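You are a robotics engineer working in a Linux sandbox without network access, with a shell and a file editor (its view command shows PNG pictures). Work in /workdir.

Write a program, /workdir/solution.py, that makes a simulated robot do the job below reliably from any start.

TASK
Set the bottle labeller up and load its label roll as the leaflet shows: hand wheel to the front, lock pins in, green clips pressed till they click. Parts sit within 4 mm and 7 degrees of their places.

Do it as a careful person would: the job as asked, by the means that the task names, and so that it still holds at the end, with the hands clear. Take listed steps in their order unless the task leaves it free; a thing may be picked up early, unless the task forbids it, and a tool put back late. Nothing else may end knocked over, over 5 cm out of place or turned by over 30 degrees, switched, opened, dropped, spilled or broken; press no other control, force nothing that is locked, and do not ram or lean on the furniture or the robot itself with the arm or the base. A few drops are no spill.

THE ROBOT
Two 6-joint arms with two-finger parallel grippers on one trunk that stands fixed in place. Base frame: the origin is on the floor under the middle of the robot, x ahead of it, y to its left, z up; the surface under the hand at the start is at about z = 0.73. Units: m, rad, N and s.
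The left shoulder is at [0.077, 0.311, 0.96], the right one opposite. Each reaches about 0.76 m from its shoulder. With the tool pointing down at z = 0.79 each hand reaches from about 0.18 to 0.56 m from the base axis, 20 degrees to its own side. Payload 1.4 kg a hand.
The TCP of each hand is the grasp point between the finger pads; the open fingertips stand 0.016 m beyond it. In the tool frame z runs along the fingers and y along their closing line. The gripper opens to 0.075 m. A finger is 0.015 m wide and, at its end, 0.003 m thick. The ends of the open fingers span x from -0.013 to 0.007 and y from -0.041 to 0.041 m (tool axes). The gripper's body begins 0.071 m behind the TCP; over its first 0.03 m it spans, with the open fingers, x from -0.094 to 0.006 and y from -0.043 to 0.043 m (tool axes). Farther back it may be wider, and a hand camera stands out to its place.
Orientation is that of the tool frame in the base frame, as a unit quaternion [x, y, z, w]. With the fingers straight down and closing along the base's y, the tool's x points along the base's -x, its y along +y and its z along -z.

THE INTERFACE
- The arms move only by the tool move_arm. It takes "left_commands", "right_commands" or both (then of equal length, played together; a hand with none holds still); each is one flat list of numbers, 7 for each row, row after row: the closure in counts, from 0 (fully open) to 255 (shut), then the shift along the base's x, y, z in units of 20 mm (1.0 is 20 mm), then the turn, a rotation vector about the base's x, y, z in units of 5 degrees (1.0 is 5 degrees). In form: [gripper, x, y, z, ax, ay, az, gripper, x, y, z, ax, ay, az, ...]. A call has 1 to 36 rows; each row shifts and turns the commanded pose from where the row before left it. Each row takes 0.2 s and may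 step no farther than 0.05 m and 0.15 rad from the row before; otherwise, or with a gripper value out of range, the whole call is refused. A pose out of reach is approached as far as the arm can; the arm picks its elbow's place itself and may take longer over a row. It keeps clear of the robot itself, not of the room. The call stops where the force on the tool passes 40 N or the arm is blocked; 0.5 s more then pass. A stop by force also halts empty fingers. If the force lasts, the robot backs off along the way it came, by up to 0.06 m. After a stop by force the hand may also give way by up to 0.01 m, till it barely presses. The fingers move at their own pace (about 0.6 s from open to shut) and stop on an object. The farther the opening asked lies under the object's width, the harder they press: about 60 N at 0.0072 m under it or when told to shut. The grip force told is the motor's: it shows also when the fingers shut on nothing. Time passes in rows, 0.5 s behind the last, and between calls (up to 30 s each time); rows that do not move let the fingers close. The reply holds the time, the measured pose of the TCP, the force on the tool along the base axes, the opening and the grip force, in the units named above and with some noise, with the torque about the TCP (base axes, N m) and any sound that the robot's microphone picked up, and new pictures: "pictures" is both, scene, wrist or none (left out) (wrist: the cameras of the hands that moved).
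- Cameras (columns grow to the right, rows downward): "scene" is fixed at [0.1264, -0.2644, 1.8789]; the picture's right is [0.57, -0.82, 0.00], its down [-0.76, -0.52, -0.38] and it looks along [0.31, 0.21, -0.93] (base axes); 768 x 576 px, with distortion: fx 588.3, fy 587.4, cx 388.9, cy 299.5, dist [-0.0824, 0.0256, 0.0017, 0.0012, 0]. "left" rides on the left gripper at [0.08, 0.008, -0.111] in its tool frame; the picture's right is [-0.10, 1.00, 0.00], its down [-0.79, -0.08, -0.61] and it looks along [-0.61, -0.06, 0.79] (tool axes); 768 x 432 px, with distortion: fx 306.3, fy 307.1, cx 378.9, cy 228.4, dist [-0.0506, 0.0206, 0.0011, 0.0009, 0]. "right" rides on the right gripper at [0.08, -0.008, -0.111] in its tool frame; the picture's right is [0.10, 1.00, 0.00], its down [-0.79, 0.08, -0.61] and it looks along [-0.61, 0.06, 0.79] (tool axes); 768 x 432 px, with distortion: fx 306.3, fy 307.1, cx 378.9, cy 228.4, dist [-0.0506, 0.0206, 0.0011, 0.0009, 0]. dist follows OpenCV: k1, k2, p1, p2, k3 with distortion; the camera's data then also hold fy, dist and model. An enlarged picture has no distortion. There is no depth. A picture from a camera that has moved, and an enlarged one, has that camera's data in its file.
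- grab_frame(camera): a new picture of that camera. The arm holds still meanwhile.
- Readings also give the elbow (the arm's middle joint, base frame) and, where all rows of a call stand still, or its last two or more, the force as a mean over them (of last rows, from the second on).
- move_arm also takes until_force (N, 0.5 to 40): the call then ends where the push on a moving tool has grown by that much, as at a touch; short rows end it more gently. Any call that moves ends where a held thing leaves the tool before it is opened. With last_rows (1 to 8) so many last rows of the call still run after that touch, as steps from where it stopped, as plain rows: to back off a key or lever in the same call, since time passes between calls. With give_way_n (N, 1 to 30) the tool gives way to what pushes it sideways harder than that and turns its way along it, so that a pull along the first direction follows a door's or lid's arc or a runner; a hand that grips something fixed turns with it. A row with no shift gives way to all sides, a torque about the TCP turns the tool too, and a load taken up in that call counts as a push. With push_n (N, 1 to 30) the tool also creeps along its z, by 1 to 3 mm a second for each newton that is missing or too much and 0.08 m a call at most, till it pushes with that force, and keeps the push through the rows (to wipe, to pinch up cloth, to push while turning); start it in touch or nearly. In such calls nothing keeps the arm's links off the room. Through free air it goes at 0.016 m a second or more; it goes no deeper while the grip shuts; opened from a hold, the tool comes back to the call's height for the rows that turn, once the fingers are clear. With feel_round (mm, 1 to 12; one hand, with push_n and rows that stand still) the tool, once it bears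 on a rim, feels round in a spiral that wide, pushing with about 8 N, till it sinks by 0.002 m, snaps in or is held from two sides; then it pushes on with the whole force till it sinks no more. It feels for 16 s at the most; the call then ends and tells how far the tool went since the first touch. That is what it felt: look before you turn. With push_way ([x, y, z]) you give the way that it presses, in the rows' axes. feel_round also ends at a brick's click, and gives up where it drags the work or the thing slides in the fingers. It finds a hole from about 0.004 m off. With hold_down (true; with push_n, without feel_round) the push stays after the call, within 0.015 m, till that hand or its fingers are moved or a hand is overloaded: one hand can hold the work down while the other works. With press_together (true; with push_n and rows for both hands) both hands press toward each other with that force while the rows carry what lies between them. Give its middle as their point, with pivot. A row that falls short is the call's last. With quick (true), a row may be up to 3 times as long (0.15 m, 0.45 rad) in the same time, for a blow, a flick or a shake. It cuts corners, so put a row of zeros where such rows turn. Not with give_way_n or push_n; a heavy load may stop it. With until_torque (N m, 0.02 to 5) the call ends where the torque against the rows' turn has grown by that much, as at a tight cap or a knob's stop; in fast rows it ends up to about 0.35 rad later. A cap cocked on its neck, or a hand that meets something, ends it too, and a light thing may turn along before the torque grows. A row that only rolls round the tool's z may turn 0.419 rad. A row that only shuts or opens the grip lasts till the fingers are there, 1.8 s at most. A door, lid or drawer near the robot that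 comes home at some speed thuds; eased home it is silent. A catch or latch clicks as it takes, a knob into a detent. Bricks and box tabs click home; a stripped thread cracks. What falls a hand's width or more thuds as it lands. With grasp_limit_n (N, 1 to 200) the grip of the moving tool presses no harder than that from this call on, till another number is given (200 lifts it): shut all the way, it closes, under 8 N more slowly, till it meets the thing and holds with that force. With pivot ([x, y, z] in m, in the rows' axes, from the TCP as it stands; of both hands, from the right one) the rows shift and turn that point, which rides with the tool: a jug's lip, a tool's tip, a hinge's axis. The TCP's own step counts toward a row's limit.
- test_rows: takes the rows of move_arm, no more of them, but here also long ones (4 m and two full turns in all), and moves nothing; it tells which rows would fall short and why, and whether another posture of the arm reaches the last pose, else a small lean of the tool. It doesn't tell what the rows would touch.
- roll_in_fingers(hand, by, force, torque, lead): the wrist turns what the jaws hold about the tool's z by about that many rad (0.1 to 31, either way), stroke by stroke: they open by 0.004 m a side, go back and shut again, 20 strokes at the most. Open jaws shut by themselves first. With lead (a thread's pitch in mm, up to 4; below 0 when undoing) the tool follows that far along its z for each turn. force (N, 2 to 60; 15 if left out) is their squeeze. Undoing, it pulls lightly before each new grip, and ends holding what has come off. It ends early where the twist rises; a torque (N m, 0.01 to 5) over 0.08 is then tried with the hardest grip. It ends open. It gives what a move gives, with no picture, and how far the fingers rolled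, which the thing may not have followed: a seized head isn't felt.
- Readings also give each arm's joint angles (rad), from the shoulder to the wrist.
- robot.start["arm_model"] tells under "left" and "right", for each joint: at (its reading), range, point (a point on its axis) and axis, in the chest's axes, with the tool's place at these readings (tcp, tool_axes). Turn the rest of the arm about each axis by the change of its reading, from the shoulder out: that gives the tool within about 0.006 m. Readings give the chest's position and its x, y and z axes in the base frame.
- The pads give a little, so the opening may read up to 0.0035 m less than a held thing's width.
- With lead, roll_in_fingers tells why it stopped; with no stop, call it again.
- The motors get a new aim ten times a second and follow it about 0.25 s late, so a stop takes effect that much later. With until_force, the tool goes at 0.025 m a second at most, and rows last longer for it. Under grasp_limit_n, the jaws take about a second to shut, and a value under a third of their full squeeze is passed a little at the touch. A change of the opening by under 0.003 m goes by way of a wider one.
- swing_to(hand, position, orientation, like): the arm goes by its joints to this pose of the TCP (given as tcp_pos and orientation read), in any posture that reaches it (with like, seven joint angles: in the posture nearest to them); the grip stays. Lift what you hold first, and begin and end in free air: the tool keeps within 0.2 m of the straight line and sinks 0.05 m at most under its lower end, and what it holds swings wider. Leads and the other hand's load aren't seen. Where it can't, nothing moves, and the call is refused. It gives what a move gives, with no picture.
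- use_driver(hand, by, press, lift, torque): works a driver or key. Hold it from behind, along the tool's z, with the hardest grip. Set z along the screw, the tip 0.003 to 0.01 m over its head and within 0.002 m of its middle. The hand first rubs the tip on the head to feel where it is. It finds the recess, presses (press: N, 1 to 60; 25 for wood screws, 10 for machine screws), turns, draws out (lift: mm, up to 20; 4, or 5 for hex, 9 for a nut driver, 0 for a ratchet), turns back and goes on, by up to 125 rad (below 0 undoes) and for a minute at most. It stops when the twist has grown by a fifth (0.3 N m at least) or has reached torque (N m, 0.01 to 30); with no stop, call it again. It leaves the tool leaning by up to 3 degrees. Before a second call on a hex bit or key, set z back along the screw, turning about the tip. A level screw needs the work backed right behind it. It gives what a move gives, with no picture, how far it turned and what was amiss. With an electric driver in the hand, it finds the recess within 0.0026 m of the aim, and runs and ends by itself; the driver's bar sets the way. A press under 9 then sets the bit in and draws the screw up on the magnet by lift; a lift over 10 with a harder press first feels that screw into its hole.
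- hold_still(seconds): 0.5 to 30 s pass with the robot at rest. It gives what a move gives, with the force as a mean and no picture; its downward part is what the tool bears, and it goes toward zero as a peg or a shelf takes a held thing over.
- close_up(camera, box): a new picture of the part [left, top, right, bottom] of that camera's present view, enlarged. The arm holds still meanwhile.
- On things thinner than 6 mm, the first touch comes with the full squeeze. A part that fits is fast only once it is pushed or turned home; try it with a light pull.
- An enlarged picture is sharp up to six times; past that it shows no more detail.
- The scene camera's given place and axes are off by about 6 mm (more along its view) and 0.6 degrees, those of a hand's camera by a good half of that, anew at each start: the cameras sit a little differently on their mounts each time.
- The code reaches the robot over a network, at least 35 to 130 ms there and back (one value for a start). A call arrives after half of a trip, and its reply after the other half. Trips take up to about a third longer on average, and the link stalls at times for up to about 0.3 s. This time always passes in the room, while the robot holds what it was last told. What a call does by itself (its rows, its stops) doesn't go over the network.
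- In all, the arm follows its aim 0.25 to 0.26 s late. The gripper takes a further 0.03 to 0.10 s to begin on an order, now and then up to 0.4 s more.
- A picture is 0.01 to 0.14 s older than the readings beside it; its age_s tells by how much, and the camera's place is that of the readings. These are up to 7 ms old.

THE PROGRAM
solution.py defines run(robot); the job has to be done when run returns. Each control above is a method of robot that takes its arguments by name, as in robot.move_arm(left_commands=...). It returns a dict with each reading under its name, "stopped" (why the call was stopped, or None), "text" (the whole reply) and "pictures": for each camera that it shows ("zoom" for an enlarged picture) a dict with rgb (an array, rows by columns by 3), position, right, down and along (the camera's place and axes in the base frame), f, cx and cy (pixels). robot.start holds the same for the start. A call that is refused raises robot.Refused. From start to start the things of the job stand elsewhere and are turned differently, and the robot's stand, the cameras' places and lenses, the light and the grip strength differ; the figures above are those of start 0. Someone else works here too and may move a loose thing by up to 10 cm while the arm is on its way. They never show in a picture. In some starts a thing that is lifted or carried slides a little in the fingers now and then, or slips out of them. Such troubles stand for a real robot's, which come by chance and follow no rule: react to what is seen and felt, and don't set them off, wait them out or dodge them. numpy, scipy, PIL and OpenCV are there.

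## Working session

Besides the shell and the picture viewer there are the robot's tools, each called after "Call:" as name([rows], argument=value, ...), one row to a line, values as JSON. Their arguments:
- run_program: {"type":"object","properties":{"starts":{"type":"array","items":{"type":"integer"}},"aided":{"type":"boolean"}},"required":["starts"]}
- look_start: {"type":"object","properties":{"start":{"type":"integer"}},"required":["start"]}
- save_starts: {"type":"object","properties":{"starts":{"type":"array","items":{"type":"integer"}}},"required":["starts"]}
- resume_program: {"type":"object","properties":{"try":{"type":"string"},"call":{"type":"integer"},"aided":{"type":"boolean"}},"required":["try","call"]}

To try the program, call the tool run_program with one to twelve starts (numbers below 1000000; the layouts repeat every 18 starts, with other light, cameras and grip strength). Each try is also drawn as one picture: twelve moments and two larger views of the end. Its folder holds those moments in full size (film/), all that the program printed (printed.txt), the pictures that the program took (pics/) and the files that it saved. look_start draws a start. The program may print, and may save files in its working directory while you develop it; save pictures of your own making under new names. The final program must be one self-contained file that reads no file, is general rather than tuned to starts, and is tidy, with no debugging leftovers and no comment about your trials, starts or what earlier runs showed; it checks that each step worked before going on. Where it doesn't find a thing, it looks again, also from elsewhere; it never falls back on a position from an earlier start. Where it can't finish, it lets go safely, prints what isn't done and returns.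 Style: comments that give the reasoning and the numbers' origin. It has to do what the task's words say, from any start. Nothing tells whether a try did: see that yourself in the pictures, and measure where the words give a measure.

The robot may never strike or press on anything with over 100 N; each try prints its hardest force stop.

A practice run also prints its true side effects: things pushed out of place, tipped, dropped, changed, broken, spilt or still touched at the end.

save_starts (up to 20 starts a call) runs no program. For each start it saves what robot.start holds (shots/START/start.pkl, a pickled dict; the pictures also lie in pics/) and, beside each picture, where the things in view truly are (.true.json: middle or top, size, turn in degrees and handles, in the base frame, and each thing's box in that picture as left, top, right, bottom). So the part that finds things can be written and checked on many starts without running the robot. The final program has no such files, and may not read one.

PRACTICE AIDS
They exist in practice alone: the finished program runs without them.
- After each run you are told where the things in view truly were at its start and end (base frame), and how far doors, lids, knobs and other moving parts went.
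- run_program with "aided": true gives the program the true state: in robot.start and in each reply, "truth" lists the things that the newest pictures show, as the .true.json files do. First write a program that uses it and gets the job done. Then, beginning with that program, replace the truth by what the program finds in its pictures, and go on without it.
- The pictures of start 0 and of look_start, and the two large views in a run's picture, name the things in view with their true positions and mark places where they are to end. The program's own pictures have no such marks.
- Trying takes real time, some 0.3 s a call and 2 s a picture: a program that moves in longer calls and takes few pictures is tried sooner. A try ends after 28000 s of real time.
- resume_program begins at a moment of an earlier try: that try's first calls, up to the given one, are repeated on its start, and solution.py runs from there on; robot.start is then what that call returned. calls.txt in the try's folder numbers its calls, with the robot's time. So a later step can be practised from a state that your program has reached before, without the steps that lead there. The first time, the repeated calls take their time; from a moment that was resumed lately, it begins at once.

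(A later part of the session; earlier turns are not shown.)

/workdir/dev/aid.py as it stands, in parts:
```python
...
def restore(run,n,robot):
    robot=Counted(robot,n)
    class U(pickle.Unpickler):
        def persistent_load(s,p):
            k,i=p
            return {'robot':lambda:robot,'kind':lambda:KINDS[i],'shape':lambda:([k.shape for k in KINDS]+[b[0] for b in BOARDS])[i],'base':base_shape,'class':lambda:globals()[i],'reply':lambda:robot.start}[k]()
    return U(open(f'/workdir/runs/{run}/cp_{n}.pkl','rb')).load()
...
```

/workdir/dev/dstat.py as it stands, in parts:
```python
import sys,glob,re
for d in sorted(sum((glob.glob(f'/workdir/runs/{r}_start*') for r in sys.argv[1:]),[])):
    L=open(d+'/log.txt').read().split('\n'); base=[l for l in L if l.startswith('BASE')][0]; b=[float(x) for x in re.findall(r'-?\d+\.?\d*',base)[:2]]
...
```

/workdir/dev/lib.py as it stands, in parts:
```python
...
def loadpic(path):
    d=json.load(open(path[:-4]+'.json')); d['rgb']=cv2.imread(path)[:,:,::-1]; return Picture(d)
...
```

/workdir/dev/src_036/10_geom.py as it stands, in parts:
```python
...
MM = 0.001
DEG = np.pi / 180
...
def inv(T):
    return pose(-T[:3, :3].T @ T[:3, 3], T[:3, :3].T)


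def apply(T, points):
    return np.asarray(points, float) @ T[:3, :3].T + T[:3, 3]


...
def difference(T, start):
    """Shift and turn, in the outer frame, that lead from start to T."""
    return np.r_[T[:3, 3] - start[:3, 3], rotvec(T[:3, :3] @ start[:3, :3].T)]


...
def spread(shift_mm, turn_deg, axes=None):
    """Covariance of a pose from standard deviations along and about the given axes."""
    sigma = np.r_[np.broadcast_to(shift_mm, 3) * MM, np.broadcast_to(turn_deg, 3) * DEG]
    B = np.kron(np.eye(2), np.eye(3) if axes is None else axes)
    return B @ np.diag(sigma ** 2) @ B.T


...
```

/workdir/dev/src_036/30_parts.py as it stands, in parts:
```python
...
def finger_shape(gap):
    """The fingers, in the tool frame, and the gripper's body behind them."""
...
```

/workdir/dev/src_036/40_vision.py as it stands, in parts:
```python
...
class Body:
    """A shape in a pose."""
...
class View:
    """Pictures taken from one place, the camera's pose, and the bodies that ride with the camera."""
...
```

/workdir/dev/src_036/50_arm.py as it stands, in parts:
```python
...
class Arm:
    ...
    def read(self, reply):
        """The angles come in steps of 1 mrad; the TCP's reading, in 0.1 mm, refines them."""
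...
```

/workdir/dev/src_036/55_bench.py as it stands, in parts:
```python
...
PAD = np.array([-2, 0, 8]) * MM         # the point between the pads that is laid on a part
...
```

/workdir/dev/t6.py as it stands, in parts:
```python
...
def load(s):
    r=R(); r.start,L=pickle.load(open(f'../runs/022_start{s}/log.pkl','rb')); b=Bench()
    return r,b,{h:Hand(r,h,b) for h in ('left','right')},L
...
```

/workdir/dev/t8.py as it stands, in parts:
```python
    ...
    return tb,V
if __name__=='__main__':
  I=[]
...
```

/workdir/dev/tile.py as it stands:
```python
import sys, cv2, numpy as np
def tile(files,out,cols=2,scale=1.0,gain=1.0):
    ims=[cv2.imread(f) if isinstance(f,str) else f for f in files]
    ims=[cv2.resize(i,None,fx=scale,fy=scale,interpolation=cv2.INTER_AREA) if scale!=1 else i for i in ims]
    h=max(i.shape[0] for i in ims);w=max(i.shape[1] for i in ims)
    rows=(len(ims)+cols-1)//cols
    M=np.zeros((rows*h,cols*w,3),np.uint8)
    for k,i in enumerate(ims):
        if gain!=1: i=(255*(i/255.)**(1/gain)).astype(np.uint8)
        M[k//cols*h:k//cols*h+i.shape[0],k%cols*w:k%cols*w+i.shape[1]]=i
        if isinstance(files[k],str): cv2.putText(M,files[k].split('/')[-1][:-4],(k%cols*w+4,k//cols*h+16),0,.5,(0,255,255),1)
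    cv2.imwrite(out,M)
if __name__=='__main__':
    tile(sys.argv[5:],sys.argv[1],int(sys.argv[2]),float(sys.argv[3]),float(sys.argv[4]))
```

View /tmp/t.png

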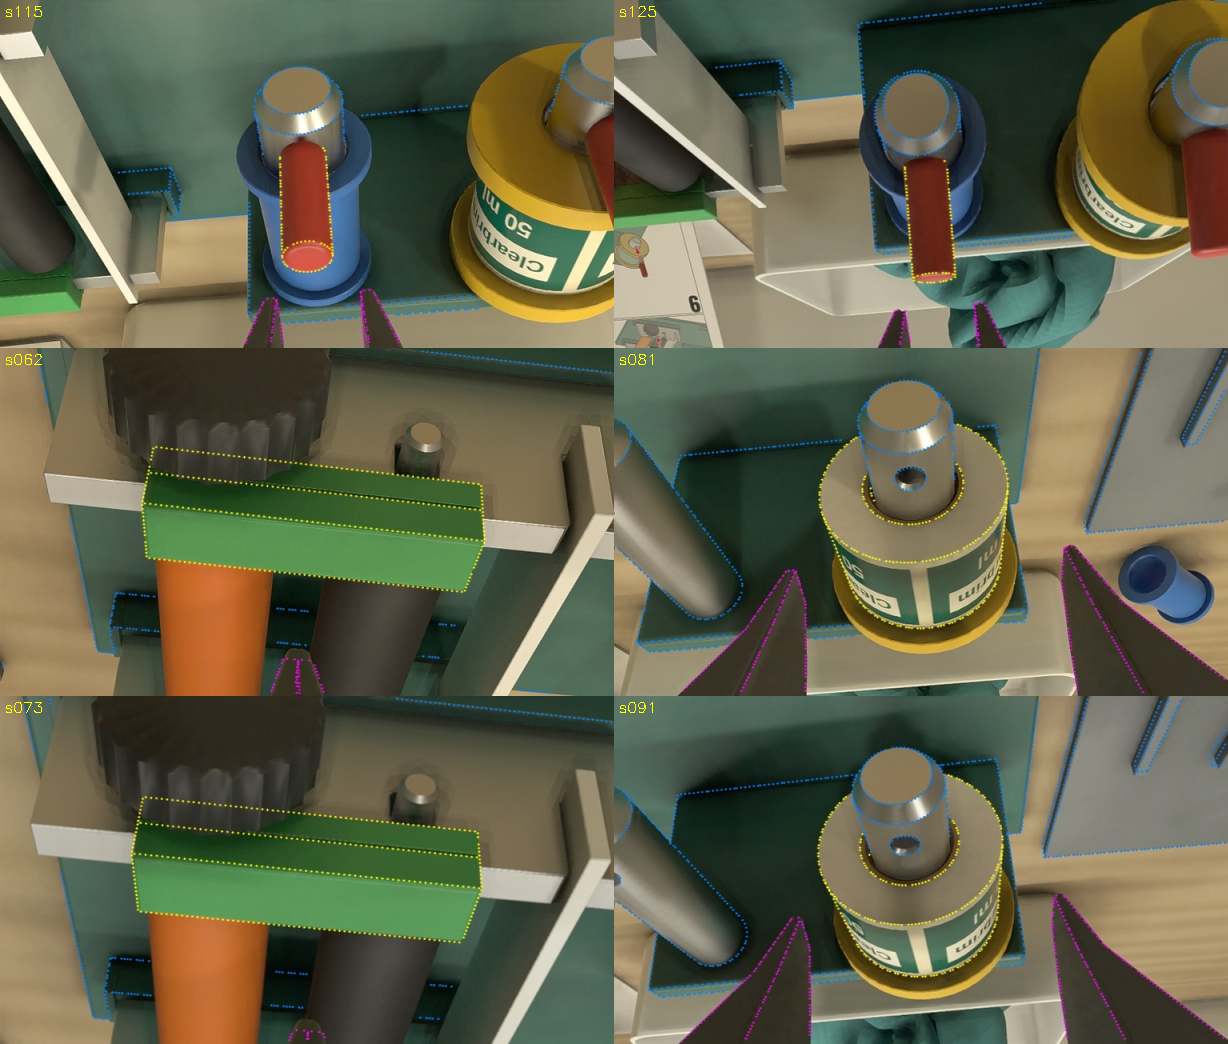

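```bash
cd /workdir; awk '/^route rear clip/{p=1} /checkpoint p_front_clip/{p=0} p' runs/036_start126/log.txt | grep -v "^fingers\|^bearings\|truth-est\|^ways" | cut -c1-140 | head -150
```

```text
route rear clip 0.95 right rear clip
plan 0.95 35.00
sight green clip 0.97 seen 0.78 tint 1.00 0.06 [ 497.1 -180.2  744.6] [ 0.3 -0.5 -0.4 -0.5  0.6 -0.6]
  snap 51
sight green clip 0.88 seen 0.77 tint 0.99 0.05 [ 554.7 -182.   744.4] [ 0.4  0.2 -1.1 -1.   3.  -0.3]
plan 0.93 35.00
sight green clip 0.97 seen 0.78 tint 0.99 0.06 [ 496.5 -180.4  744.7] [ 0.3  0.1 -0.4 -0.3 -1.2 -0.1]
  snap 52
close in [ 0.1  0.5  0.2  0.2 -0.2  0.3]
close in [-1.   0.7 -0.2  0.2 -0.2  0.1]
gap 62.70 60.30
held 0.97 [-1.7  0.1  0.6 -0.6 -1.6 -0.9]
  snap 53
== checkpoint t_rear_clip call 369 t 543.70 cpu 181 03:45:35
held 0.97 [ 5.4 -1.  -2.5  0.2 -1.2  0. ]
  snap 54
held 0.92 [ 0.3  2.6 -0.1  0.5 -0.1  1.1]
  snap 55
line up [ 4.9  0.4 17.8  0.5  5.9  1.2]
held 0.95 [ 0.1  0.1 -0.   0.  -0.1 -0.1]
  snap 56
line up [ 4.3  0.1 12.5  0.5  6.  -0.1]
engaged [ 1.9 -1.7  2.9 -0.   6.9 -0.2]
shoved 1 -7 6 0.5 [-3.4  1.1  4.4  0.2  5.1 -0.1]
shoved 1 -7 6 0.5 [-5.3  1.1  2.2  0.1  5.6  0.1]
shoved 0 0 0 1.5 [-2.5  1.3  3.7  0.4  0.4  0. ]
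shoved 0 0 0 3.0 [-1.7 -1.4  1.8  0.2  0.5 -0.2]
shoved -1 0 0 4.0 [-3.5  1.4  1.5  0.3  0.6  0.2]
held 0.94 [-0.3 -2.6  0.1 -0.5  0.6 -0.9]
  snap 57
seen [-2.1 -3.4  3.7 -0.   0.7 -1.1]
sight green clip 0.93 seen 0.90 tint 0.99 0.06 [518.1 -35.1 801.7] [-6.8 -2.3  5.2  0.5 -2.   0.6]
  snap 58
FINAL rear clip [-6.8 -2.3  5.2  0.5 -2.   0.6]
MISHAP rear clip the green clip did not stay in its place
== checkpoint m_rear_clip call 405 t 582.10 cpu 186 03:46:36
route rear clip 0.32 right rear clip
plan 0.32 35.00
sight green clip 0.92 seen 0.89 tint 0.95 0.05 [518.1 -35.2 801.6] [ 0.1 -0.1 -0.1  0.8 -0.2  0.4]
  snap 59
plan 0.33 35.00
sight green clip 0.95 seen 0.90 tint 0.99 0.08 [517.8 -35.4 802. ] [-0.3 -0.2  0.4 -0.8 -0.  -0.2]
  snap 60
close in [-1.5 -0.1 -0.1 -0.   0.1  0.2]
close in [ 0.  -0.2 -0.6 -0.2  0.1  0.1]
gap 63.00 59.90
held 0.90 [ 2.1  1.3 -0.1 -0.7 -1.  -1. ]
  snap 61
== checkpoint t_rear_clip call 421 t 604.00 cpu 191 03:47:02
held 0.94 [-0.1 -1.8  0.  -0.  -0.2 -0.1]
  snap 62
held 0.90 [ 1.   2.1 -0.4  0.  -0.2  0. ]
  snap 63
line up [-0.2 -0.5 12.3 -0.9  6.8  0.2]
held 0.91 [ 0.1  0.  -0.  -0.   0.  -0. ]
  snap 64
line up [ 5.1  0.6 10.1  0.1  6.3 -0. ]
held 0.96 [ 0.  -2.1 -0.  -0.1  0.  -0.2]
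  snap 65
line up [ 3.8 -1.  11.   0.1  6.7 -0.3]
held 0.95 [ 0.3 -0.3 -0.1 -0.  -0.2 -0. ]
  snap 66
line up [ 5.1  0.3 11.4  0.6  6.4 -0. ]
engaged [2.5 0.5 3.5 0.3 7.2 0. ]
shoved 1 -7 6 0.5 [-0.   2.4  5.9  0.4  4.7  0. ]
shoved 1 -7 6 0.5 [-2.3  2.6  4.5  0.3  5.2  0.2]
shoved 1 -7 6 0.5 [-4.2  1.9  3.8 -0.1  5.5  0.4]
shoved 1 -7 6 0.5 [-6.2  0.4  3.  -0.4  6.   0.4]
shoved 0 0 0 1.5 [-0.7  0.6  4.9  0.   0.1  0.1]
shoved 0 0 0 3.0 [-0.6 -1.7  2.6 -0.   0.5 -0.2]
shoved 0 0 0 1.5 [-0.4  1.   3.1  0.   0.1  0.1]
shoved 0 0 0 3.0 [ 0.8 -1.4  2.7  0.   0.1 -0.2]
shoved 1 -7 0 0.5 [-1.1  2.   5.4  0.4 -1.   0.1]
shoved 1 -7 0 0.5 [-2.9  2.2  3.2  0.3 -0.7  0.2]
shoved 1 -7 0 0.5 [-4.2  2.1  3.  -0.1 -0.6  0.3]
shoved 1 -7 0 0.5 [-4.8  0.6  2.5 -0.4 -0.3  0.3]
shoved 1 -7 0 0.5 [-5.8  1.3  2.3 -0.4 -0.2  0.3]
shoved 0 0 0 1.5 [ 0.3 -0.7  2.9 -0.2 -0.5 -0.3]
shoved 0 0 0 3.0 [-0.3 -0.7  2.8 -0.2 -0.4 -0.1]
shoved 1 7 0 0.5 [ 7.7 -1.9  1.6 -0.4 -0.2 -0.4]
shoved 0 0 0 1.5 [ 4.1  1.4  3.  -0.  -0.5 -0.1]
shoved 0 0 0 3.0 [ 3.6  0.4  0.7 -0.2 -0.3 -0. ]
shoved -2 0 0 4.0 [ 3.4  1.1  0.4 -0.1 -0.4 -0.1]
held 0.93 [-4.3  0.9  1.7  0.4  0.4  1. ]
  snap 67
seen [ 1.8 -0.   3.8  0.3 -0.5  0.6]
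sight green clip 0.95 seen 0.85 tint 1.00 0.07 [526.  -33.5 797.4] [ 1.1 -0.7  0.9  0.5 -1.5  1. ]
  snap 68
FINAL rear clip [ 1.1 -0.7  0.9  0.5 -1.5  1. ]
HEARD 'snap'
press 1.50 [3.7, 1.6, 6.2] [-2.4  0.8  0.7]
sight green clip 0.92 seen 0.83 tint 0.99 0.03 [525.6 -33.  796.2] [-0.4  0.5 -1.2 -0.5  0.8 -1.2]
  snap 69
PRESSED True [525.6 -33.  796.2]
== checkpoint p_rear_clip call 513 t 710.70 cpu 201 03:49:35
route front clip 0.83 right front clip
plan 0.83 30.00
sight green clip 0.91 seen 0.78 tint 1.00 0.05 [ 554.  -182.8  745.3] [ 1.1  0.   0.1  0.3 -3.2 -0.5]
  snap 70
plan 0.79 30.00
sight green clip 0.35 seen 0.78 tint 0.07 0.00 [ 547.4 -184.2  745.5] [-6.4 -1.3  0.1 -1.5  0.1  0.8]
  snap 71
sight green clip 0.91 seen 0.78 tint 1.00 0.00 [ 523.  -184.   745.5] [ 0.2  0.4  0.1  1.8 -0.6  1.9]
FOUND green clip [ 523.  -184.   745.5] TRUE
MISHAP front clip the green clip is not where it was
== checkpoint m_front_clip call 521 t 719.00 cpu 207 03:49:54
route front clip 0.08 right front clip
plan 0.08 30.00
sight green clip 0.93 seen 0.78 tint 0.99 0.04 [ 523.3 -184.1  745.7] [ 0.3 -0.1  0.2 -0.2  1.5 -0.2]
  snap 72
plan 0.08 30.00
sight green clip 0.93 seen 0.78 tint 0.98 0.02 [ 523.6 -183.9  745.1] [ 0.4  0.3 -0.6  0.1 -1.8  0.5]
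  snap 73
close in [ 1.5  0.7  0.3 -0.2  0.   0.3]
close in [ 0.3  0.1  0.2 -0.1 -0.3  0.1]
gap 62.70 60.00
held 0.90 [-1.6  0.   0.9 -0.5 -1.8 -1.3]
  snap 74
== checkpoint t_front_clip call 539 t 746.00 cpu 213 03:50:28
held 0.93 [ 0.7  0.1 -0.4  0.4  0.3  0.9]
  snap 75
held 0.96 [-0.2  0.   0.1  1.  -0.3  1.4]
  snap 76
line up [-2.7 -1.  19.7  0.9 -6.3  1.7]
held 0.94 [ 0.  -0.  -0.   0.   0.  -0.1]
  snap 77
line up [-1.9  1.4 11.1  0.9 -6.9 -0.2]
engaged [-0.5  0.6  4.3  0.2 -6.8 -0.4]
shoved 2 7 -6 0.5 [ 2.7 -0.3  4.1 -0.8 -5.7  0.2]
shoved 2 7 -6 0.5 [ 4.2 -0.8  4.3 -0.7 -5.9  0.1]
shoved 2 7 -6 0.5 [ 4.8 -0.5  4.6 -0.6 -6.   0.1]
shoved 2 7 -6 0.5 [ 5.3 -0.4  4.9 -0.6 -6.1  0.1]
shoved 0 0 0 1.5 [ 2.5 -0.3  3.3 -0.9 -1.1  0.5]
shoved 0 0 0 3.0 [ 1.1 -0.6  2.  -0.6 -0.4  0.6]
shoved -1 0 0 4.0 [ 0.9 -0.6  1.8 -0.5 -0.3  0.6]
held 0.94 [ 0.4 -0.  -0.3 -0.1 -0.1 -0.6]
  snap 78
seen [ 1.2  0.7  2.4 -0.6 -0.9 -0.1]
sight green clip 0.91 seen 0.81 tint 0.99 0.06 [413.6 -31.  797.8] [ 0.8 -0.3  1.3  0.3 -2.1  0.1]
  snap 79
FINAL front clip [ 0.8 -0.3  1.3  0.3 -2.1  0.1]
HEARD 'snap'
press 1.50 [0.2, 1.1, 5.5] [-1.6 -0.2 -0.2]
sight green clip 0.91 seen 0.80 tint 1.00 0.06 [413.7 -30.8 796.2] [ 0.   0.2 -1.7  0.6  0.6  0.3]
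  snap 80
PRESSED True [413.7 -30.8 796.2]
```

```bash
cd /workdir; awk '/^route rear clip/{p=1} /checkpoint p_rear_clip/{p=0} p' runs/036_start126/log.txt | grep "held\|truth-est" | cut -c1-100; grep BASE runs/036_start126/log.txt; python3 dev/tile.py /tmp/t.png 2 0.8 1 runs/036_start126/s05{3,4,5,7,8}.jpg runs/036_start126/s067.jpg
```

```text
held 0.97 [-1.7  0.1  0.6 -0.6 -1.6 -0.9]
held 0.97 [ 5.4 -1.  -2.5  0.2 -1.2  0. ]
   truth-est [-3.4  5.3  2.4] elbow 1.07
held 0.92 [ 0.3  2.6 -0.1  0.5 -0.1  1.1]
   truth-est [-3.8  2.5  2.8] elbow 1.09
held 0.95 [ 0.1  0.1 -0.   0.  -0.1 -0.1]
   truth-est [-4.2  2.8  3.1] elbow 1.09
held 0.94 [-0.3 -2.6  0.1 -0.5  0.6 -0.9]
   truth-est [-4.7  6.2  2.8] elbow 1.33
held 0.90 [ 2.1  1.3 -0.1 -0.7 -1.  -1. ]
held 0.94 [-0.1 -1.8  0.  -0.  -0.2 -0.1]
   truth-est [-2.5  5.6  1.2] elbow 1.13
held 0.90 [ 1.   2.1 -0.4  0.  -0.2  0. ]
   truth-est [-3.7  3.3  2.2] elbow 1.13
held 0.91 [ 0.1  0.  -0.  -0.   0.  -0. ]
   truth-est [-2.9  3.3  2.4] elbow 1.13
held 0.96 [ 0.  -2.1 -0.  -0.1  0.  -0.2]
   truth-est [-3.6  4.9  2.6] elbow 1.13
held 0.95 [ 0.3 -0.3 -0.1 -0.  -0.2 -0. ]
   truth-est [-4.   5.6  2.2] elbow 1.13
held 0.93 [-4.3  0.9  1.7  0.4  0.4  1. ]
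   truth-est [0.4 4.9 0.7] elbow 1.34
BASE [470.9  71.3 730. ] [ 0.   0.  -1.1]
```

View /tmp/t.png

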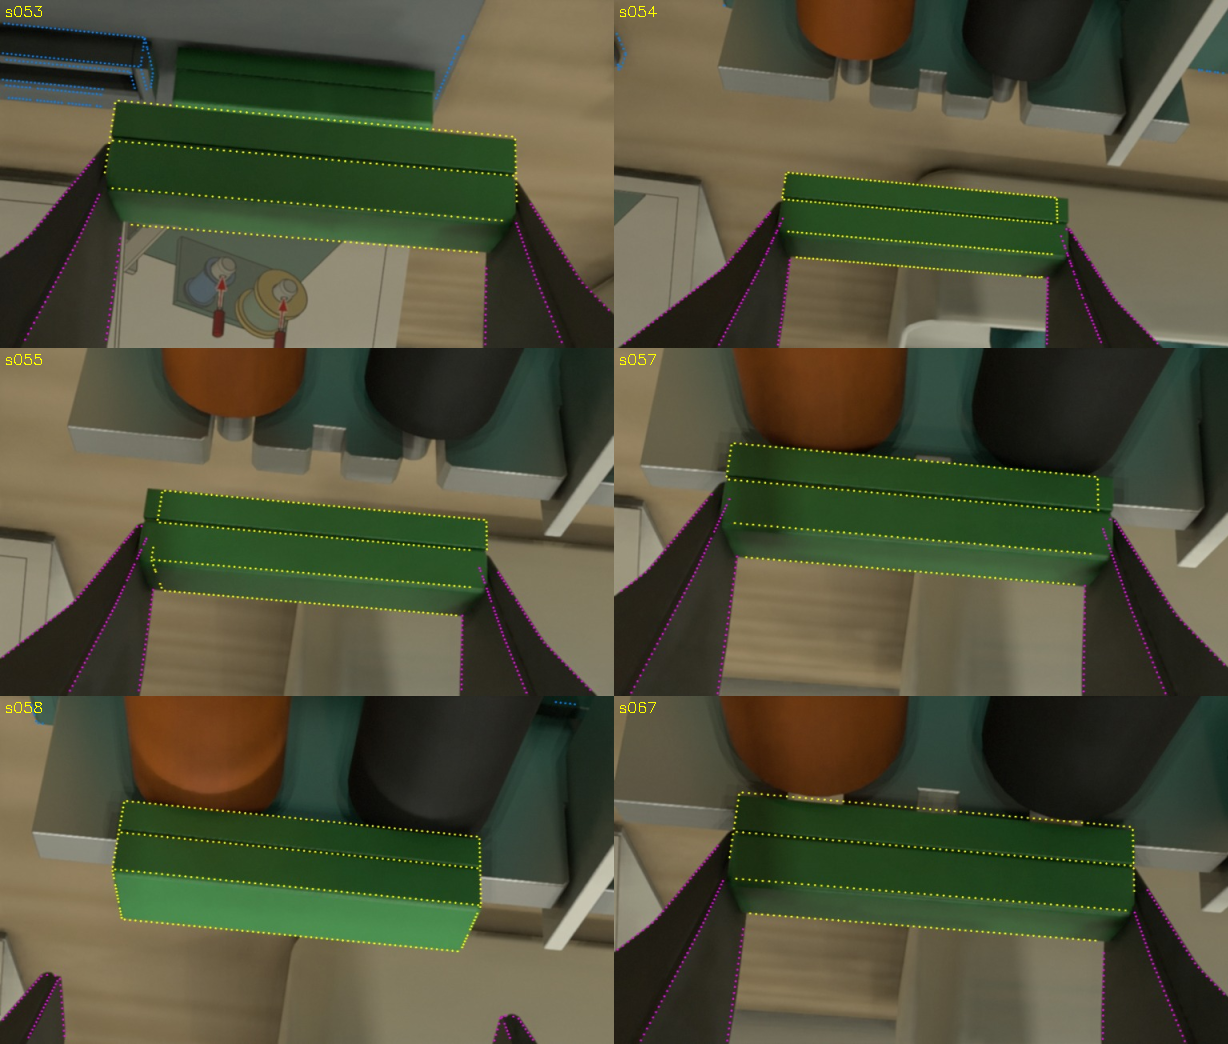

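```bash
cd /workdir; cat dev/lib.py; ls runs/036_start126/pics | sed -n '1,8p;150,156p'; sed -n '368,374p' runs/036_start126/calls.txt | cut -c1-200; cat runs/036_start126/pics/$(ls runs/036_start126/pics | grep json | sed -n 100p) | head -c 900; du -sh runs; df -h /workdir | tail -1
```

```text
import glob,os,pickle,json,sys
_G=globals()
for f in sorted(glob.glob('/workdir/src/[0-9]*.py')):
    exec(compile(open(f).read(),f,'exec'),_G)
np.set_printoptions(precision=2,suppress=True,linewidth=200)
from tile import tile
def draw(view,bodies,others=(),k=0,scale=1,img=None,col=(0,255,255),gain=1.3):
    p=view.pictures[k]
    if img is None:
        img=(255*(p.rgb[:,:,::-1]/255.)**(1/gain)).astype(np.uint8)
        img=cv2.resize(img,None,fx=scale,fy=scale,interpolation=cv2.INTER_CUBIC)
    m=view._marks(p,bodies,np.eye(4),others,3,3000)
    for u in m.pixel:
        cv2.circle(img,tuple(np.round(((u+.5)*scale-.5)*16).astype(int)),10,col,-1,cv2.LINE_AA,4)
    return img
def loadpic(path):
    d=json.load(open(path[:-4]+'.json')); d['rgb']=cv2.imread(path)[:,:,::-1]; return Picture(d)
exec(open('/workdir/dev/aid.py').read())
QUIET=[True]
def note(*a):
    if not QUIET[0]: print(*[f'{x:.2f}' if isinstance(x,(float,np.floating)) else x for x in a])
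def snap(*a,**k): pass
000_left.json
000_left.png
000_right.json
000_right.png
000_scene.json
000_scene.png
006_right.json
006_right.png
222_right.png
223_zoom.json
223_zoom.png
227_right.json
227_right.png
228_zoom.json
228_zoom.png
368 543.8 s grab_frame
369 543.8 s close_up
370 547.8 s move_arm
371 547.8 s grab_frame
372 547.9 s close_up
373 550.6 s move_arm
374 550.6 s grab_frame
{"position": [0.248, -0.1848, 0.8846], "right": [-0.1035, 0.9945, -0.0157], "down": [0.4626, 0.0621, 0.8843], "along": [0.8805, 0.0842, -0.4666], "f": 493.7, "cx": 385.7, "cy": 351.3, "age_s": 0.048}11G	runs
/dev/vda        252G   12G   70G  15% /
```

```bash
cd /workdir; ls runs/036_start126/pics | sed -n '/^36[0-9]/p;/^37[0-9]/p' | tr '\n' ' '; cat runs/036_start126/pics/368_right.json; echo; cat > dev/th.py <<'E'
# offline test of find_held on stored pictures
from lib import *
class R:
    start={}; Refused=Exception
def cases(runs):
    for d in sorted(sum((glob.glob(f'/workdir/runs/{r}_start*') for r in runs),[])):
        calls={int(l.split()[0]):l.split()[-1] for l in open(d+'/calls.txt') if l.split() and l.split()[0].isdigit()}
        for l in open(d+'/log.txt'):
            if l.startswith('== checkpoint t_'):
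                n=int(l.split()[4]); pairs=[k for k in range(n+1,n+40) if calls.get(k)=='grab_frame' and calls.get(k+1)=='close_up'][:2]
                yield os.path.basename(d),n,l.split()[2],pairs
def views(run,n,pairs):
    j=restore(run,n,R()); h=j.busy
    for k in [n-1]+pairs:
        P=[loadpic(f'/workdir/runs/{run}/pics/{k:03d}_{h.side}.png'),loadpic(f'/workdir/runs/{run}/pics/{k+1:03d}_zoom.png')]
        yield h,View(P,h.mount,[Body(finger_shape(h.gap/MM),inv(h.mount)@h.fingers,1*MM)])
if __name__=='__main__':
    out=[]
    for run,n,name,pairs in cases(sys.argv[2:]):
        try: V=list(views(run,n,pairs))
        except Exception as e: print(run,n,e); continue
        for i,(h,v) in enumerate(V[1:]):
            B=np.kron(np.eye(2),h.hold[:3,:3]); pad=apply(h.fingers,PAD); row=[]
            for f,d in ((v.fit,spread(3.5,3)),(v.fit,spread((3.5,.3,3.5),3)),(v.refine,spread((3.5,.3,3.5),3)),(v.refine,spread((1,.3,1),1.5))):
                m,_,s,c=f([Body(h.held.shape,h.hold)],B@d@B.T,(),pad)
                row.append((s,c,B.T@difference(m@h.hold,h.hold)/np.repeat([MM,DEG],3)))
            out.append((run,n,h.held.kind.name,i,row))
    pickle.dump(out,open(sys.argv[1],'wb'))
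E
cd dev; (OMP_NUM_THREADS=1 timeout 560 python3 th.py /tmp/h1.pkl 036 > /tmp/h1.txt 2>&1 &) ; time OMP_NUM_THREADS=1 timeout 560 python3 th.py /tmp/h2.pkl 031 035 | tail -5; cat /tmp/h1.txt | tail -3
```

```text
364_right.json 364_right.png 365_zoom.json 365_zoom.png 367_right.json 367_right.png 368_zoom.json 368_zoom.png 
035_start123 640 [Errno 2] No such file or directory: '/workdir/runs/035_start123/pics/639_left.json'
035_start123 703 [Errno 2] No such file or directory: '/workdir/runs/035_start123/pics/702_left.json'
035_start123 913 [Errno 2] No such file or directory: '/workdir/runs/035_start123/pics/912_left.json'
035_start123 998 [Errno 2] No such file or directory: '/workdir/runs/035_start123/pics/997_left.json'
035_start123 1020 [Errno 2] No such file or directory: '/workdir/runs/035_start123/pics/1019_left.json'
036_start135 682 [Errno 2] No such file or directory: '/workdir/runs/036_start135/pics/687_left.json'
036_start135 721 [Errno 2] No such file or directory: '/workdir/runs/036_start135/pics/720_left.json'
036_start135 805 [Errno 2] No such file or directory: '/workdir/runs/036_start135/pics/807_left.json'cat: runs/036_start126/pics/368_right.json: No such file or directory

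real	0m17.526s
user	0m15.387s
sys	0m0.840s
```

```bash
cd /workdir; ls runs/036_start126/pics | grep png | sed 's/_.*//' | tr '\n' ' '; echo; grep -n "grab_frame" runs/036_start126/calls.txt | awk '{print $1}' | cut -d: -f2 | tr '\n' ' ' | cut -c1-700
```

```text
000 000 000 006 009 013 016 019 020 022 024 028 029 031 032 033 034 036 038 039 041 045 046 047 051 052 055 056 069 070 073 074 076 077 082 083 092 093 097 098 100 101 104 105 127 128 130 131 133 134 143 144 146 147 156 157 160 161 164 165 167 168 178 179 181 182 184 185 193 194 198 199 205 206 222 223 227 228 230 231 233 234 244 245 247 248 250 251 266 267 274 275 279 280 282 283 285 286 295 296 298 299 301 302 313 314 322 323 325 326 348 349 352 353 358 359 364 365 367 368 386 387 390 391 393 394 396 397 403 404 407 408 410 411 425 426 437 438 441 442 445 446 448 449 457 458 460 461 464 465 474 475 486 487 492 493 532 533 536 537 539 540 552 553 556 557 559 560 561 562 565 566 568 569 579 580 582 583 585 586 595 596 612 613 616 617 619 620 627 628 631 632 634 635 649 650 653 654 656 657 663 664 673 674 677 678 680 681 683 684 695 696 698 699 701 702 716 717 723 724 727 728 731 732 734 735 751 752 754 755 757 758 767 768 771 772 780 781 784 785 787 788 790 791 798 799 801 802 804 805 809 810 816 817 820 821 823 824 826 827 835 836 838 839 841 842 854 855 865 866 868 869 878 879 882 883 885 886 888 889 898 899 901 902 904 905 909 910 921 922 925 926 
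5 7 10 12 14 15 18 21 22 24 26 29 30 34 35 39 42 55 58 61 67 76 80 83 86 107 110 113 122 125 134 138 141 144 154 157 160 168 173 180 196 200 203 206 216 219 222 237 245 249 252 255 264 267 270 282 290 293 315 319 325 330 333 351 355 358 361 368 371 374 389 400 404 408 411 420 423 426 436 448 454 492 496 499 512 515 518 520 524 527 538 541 544 553 570 574 577 584 588 591 606 609 612 619 629 633 636 639 650 653 656 671 678 682 685 688 705 708 711 721 725 733 737 740 743 751 754 757 762 768 772 775 778 787 790 793 806 816 819 829 833 836 839 849 852 855 860 871 875 
```

```bash
cd /workdir/dev; python3 - <<'E'
s=open('th.py').read()
s=s.replace('''    for k in [n-1]+pairs:
        P=[loadpic(f'/workdir/runs/{run}/pics/{k:03d}_{h.side}.png'),loadpic(f'/workdir/runs/{run}/pics/{k+1:03d}_zoom.png')]
''','''    F=files(run)
    for k in [n-1]+pairs:
        P=[loadpic(F[k]),loadpic(F[k+1])]; assert h.side in F[k] and 'zoom' in F[k+1]
''').replace('def views(','''def files(run):
    d='/workdir/runs/'+run
    C=[int(l.split()[0]) for l in open(d+'/calls.txt') if l.split() and l.split()[-1] in('grab_frame','close_up')]
    F=sorted((f for f in glob.glob(d+'/pics/*.png') if not os.path.basename(f).startswith('000')),key=lambda f:int(os.path.basename(f).split('_')[0]))
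    assert len(C)==len(F),(len(C),len(F))
    return dict(zip(C,F))
def views(''')
open('th.py','w').write(s)
E
(OMP_NUM_THREADS=1 timeout 560 python3 th.py /tmp/h1.pkl 036 035 > /tmp/h1.txt 2>&1 &) ; time OMP_NUM_THREADS=1 timeout 560 python3 th.py /tmp/h2.pkl 031 | tail -5; sleep 100; cat /tmp/h1.txt | tail -3; ls -la /tmp/h?.pkl
```

```text
-rw-r--r-- 1 agent agent   2477 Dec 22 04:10 /tmp/h1.pkl
-rw-r--r-- 1 agent agent 122888 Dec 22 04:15 /tmp/h2.pkl
real	3m26.426s
user	3m14.820s
sys	0m6.039s
```

```bash
sleep 45; cd /workdir/dev; cat /tmp/h1.txt | tail -3; cat > /tmp/an.py <<'E'
import pickle,numpy as np
np.set_printoptions(precision=1,suppress=True,linewidth=200)
R=pickle.load(open('/tmp/h1.pkl','rb'))+pickle.load(open('/tmp/h2.pkl','rb'))
print(len(R))
for run,n,k,i,row in R:
    D=[r[2][:3] for r in row]
    if max(np.linalg.norm(a-b) for a in D for b in D)>2:
        print(run[1:3]+run[9:],k[:8].ljust(8),i,' | '.join('%.2f %s'%(s,' '.join('%4.1f'%x for x in d[:3])) for s,c,d in row))
E
python3 /tmp/an.py
```

```text
318
36124 lock pin 0 0.26 -7.6  2.4 -1.5 | 0.28 -8.0  0.9 -1.3 | 0.21 -3.7 -0.1  2.0 | 0.18 -1.0  0.0  0.6
36124 lock pin 1 0.14 -2.2  4.6 -4.6 | 0.18 -2.3  0.2 -4.8 | 0.16 -0.1 -0.4  1.3 | 0.15  0.4 -0.2  1.1
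36126 guide di 0 0.35 -3.3  0.5  6.8 | 0.33 -2.8  0.2  6.6 | 0.15  2.0 -0.1 -1.1 | 0.13 -0.1 -0.0 -0.2
36126 guide di 1 0.19  3.3 -0.9 10.0 | 0.20  2.7 -0.1 10.1 | 0.22 -2.1 -0.1  1.5 | 0.20 -0.8  0.0  1.0
36128 guide di 0 0.37  2.2  1.1 -10.5 | 0.35 -4.1  0.3 -10.4 | 0.12 -3.3  0.0  0.8 | 0.11 -0.6  0.0 -0.3
36128 guide di 1 0.32 -4.1  1.9 10.9 | 0.28 -5.2  0.1  0.8 | 0.20 -2.3 -0.0  0.9 | 0.18 -0.6 -0.1  0.5
31100 side pla 0 0.85  0.9 -0.0 -2.5 | 0.85  0.9 -0.0 -2.5 | 0.56 -0.4  0.1  0.2 | 0.56 -0.4  0.1  0.2
31100 side pla 1 0.75 -0.3 -0.1 -3.1 | 0.75 -0.1 -0.0 -3.3 | 0.52 -0.4  0.1  0.2 | 0.51 -0.5  0.1  0.3
31103 lock pin 1 0.90  2.4 -0.2 -1.1 | 0.89  0.9 -0.1 -0.2 | 0.88  0.9 -0.1 -0.2 | 0.89  0.5 -0.1 -0.2
31104 side pla 0 0.85 -0.0 -0.3 -6.1 | 0.85 -0.0 -0.3 -6.1 | 0.47  0.0 -0.2 -1.8 | 0.47 -0.0 -0.2 -1.8
31104 side pla 1 0.87 -0.0 -0.2 -6.1 | 0.87 -0.0 -0.2 -6.1 | 0.49  0.0 -0.2 -1.9 | 0.48 -0.0 -0.3 -1.8
31104 green cl 1 0.93  5.6  1.8 -2.3 | 0.94  4.7 -0.4 -1.9 | 0.95  0.8  0.0 -0.2 | 0.96  0.5  0.0 -0.1
31105 side pla 0 0.90  0.8 -0.2 -4.6 | 0.90  0.8 -0.2 -4.6 | 0.48  0.7 -0.2 -0.0 | 0.49  0.6 -0.2 -0.1
31105 side pla 1 0.91  0.9 -0.2 -4.6 | 0.91  0.9 -0.2 -4.6 | 0.64 -0.5 -0.0 -1.2 | 0.63 -0.6 -0.1 -1.2
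31105 green cl 0 0.93  2.2  1.0 -1.4 | 0.95 -1.0  0.1  0.6 | 0.95 -0.5  0.1  0.2 | 0.94 -0.4  0.1  0.2
31105 green cl 1 0.94  1.4  0.8 -0.8 | 0.96 -1.0  0.1  0.6 | 0.96 -0.9  0.1  0.5 | 0.97 -0.6  0.1  0.3
31107 label ro 0 0.20 -4.4  0.9  3.4 | 0.19 -4.1 -0.2  3.0 | 0.16 -1.5 -0.3  1.0 | 0.17 -0.1  0.0  0.1
31107 label ro 1 0.22 -0.5  6.3 -4.9 | 0.16 -5.6 -0.0  9.6 | 0.08 -1.4  0.0  1.8 | 0.06 -0.1 -0.0  1.0
31107 spool    0 0.94  2.9  0.1 -2.4 | 0.94  2.9  0.1 -2.4 | 0.45 -3.7 -1.0  0.5 | 0.46 -2.3 -0.9 -0.3
31107 spool    1 0.76  6.3  0.9 -5.1 | 0.60  7.3  0.4 -6.7 | 0.36 -0.1  0.4  1.0 | 0.36  0.3  0.4  0.8
31110 side pla 0 0.89  0.7 -0.4 -3.1 | 0.89  0.7 -0.4 -3.1 | 0.63 -0.7 -0.3 -0.0 | 0.63 -0.8 -0.3  0.0
31110 side pla 1 0.90  0.6 -0.4 -3.1 | 0.90  0.6 -0.4 -3.1 | 0.60 -0.6 -0.2 -0.1 | 0.61 -0.7 -0.2 -0.0
```

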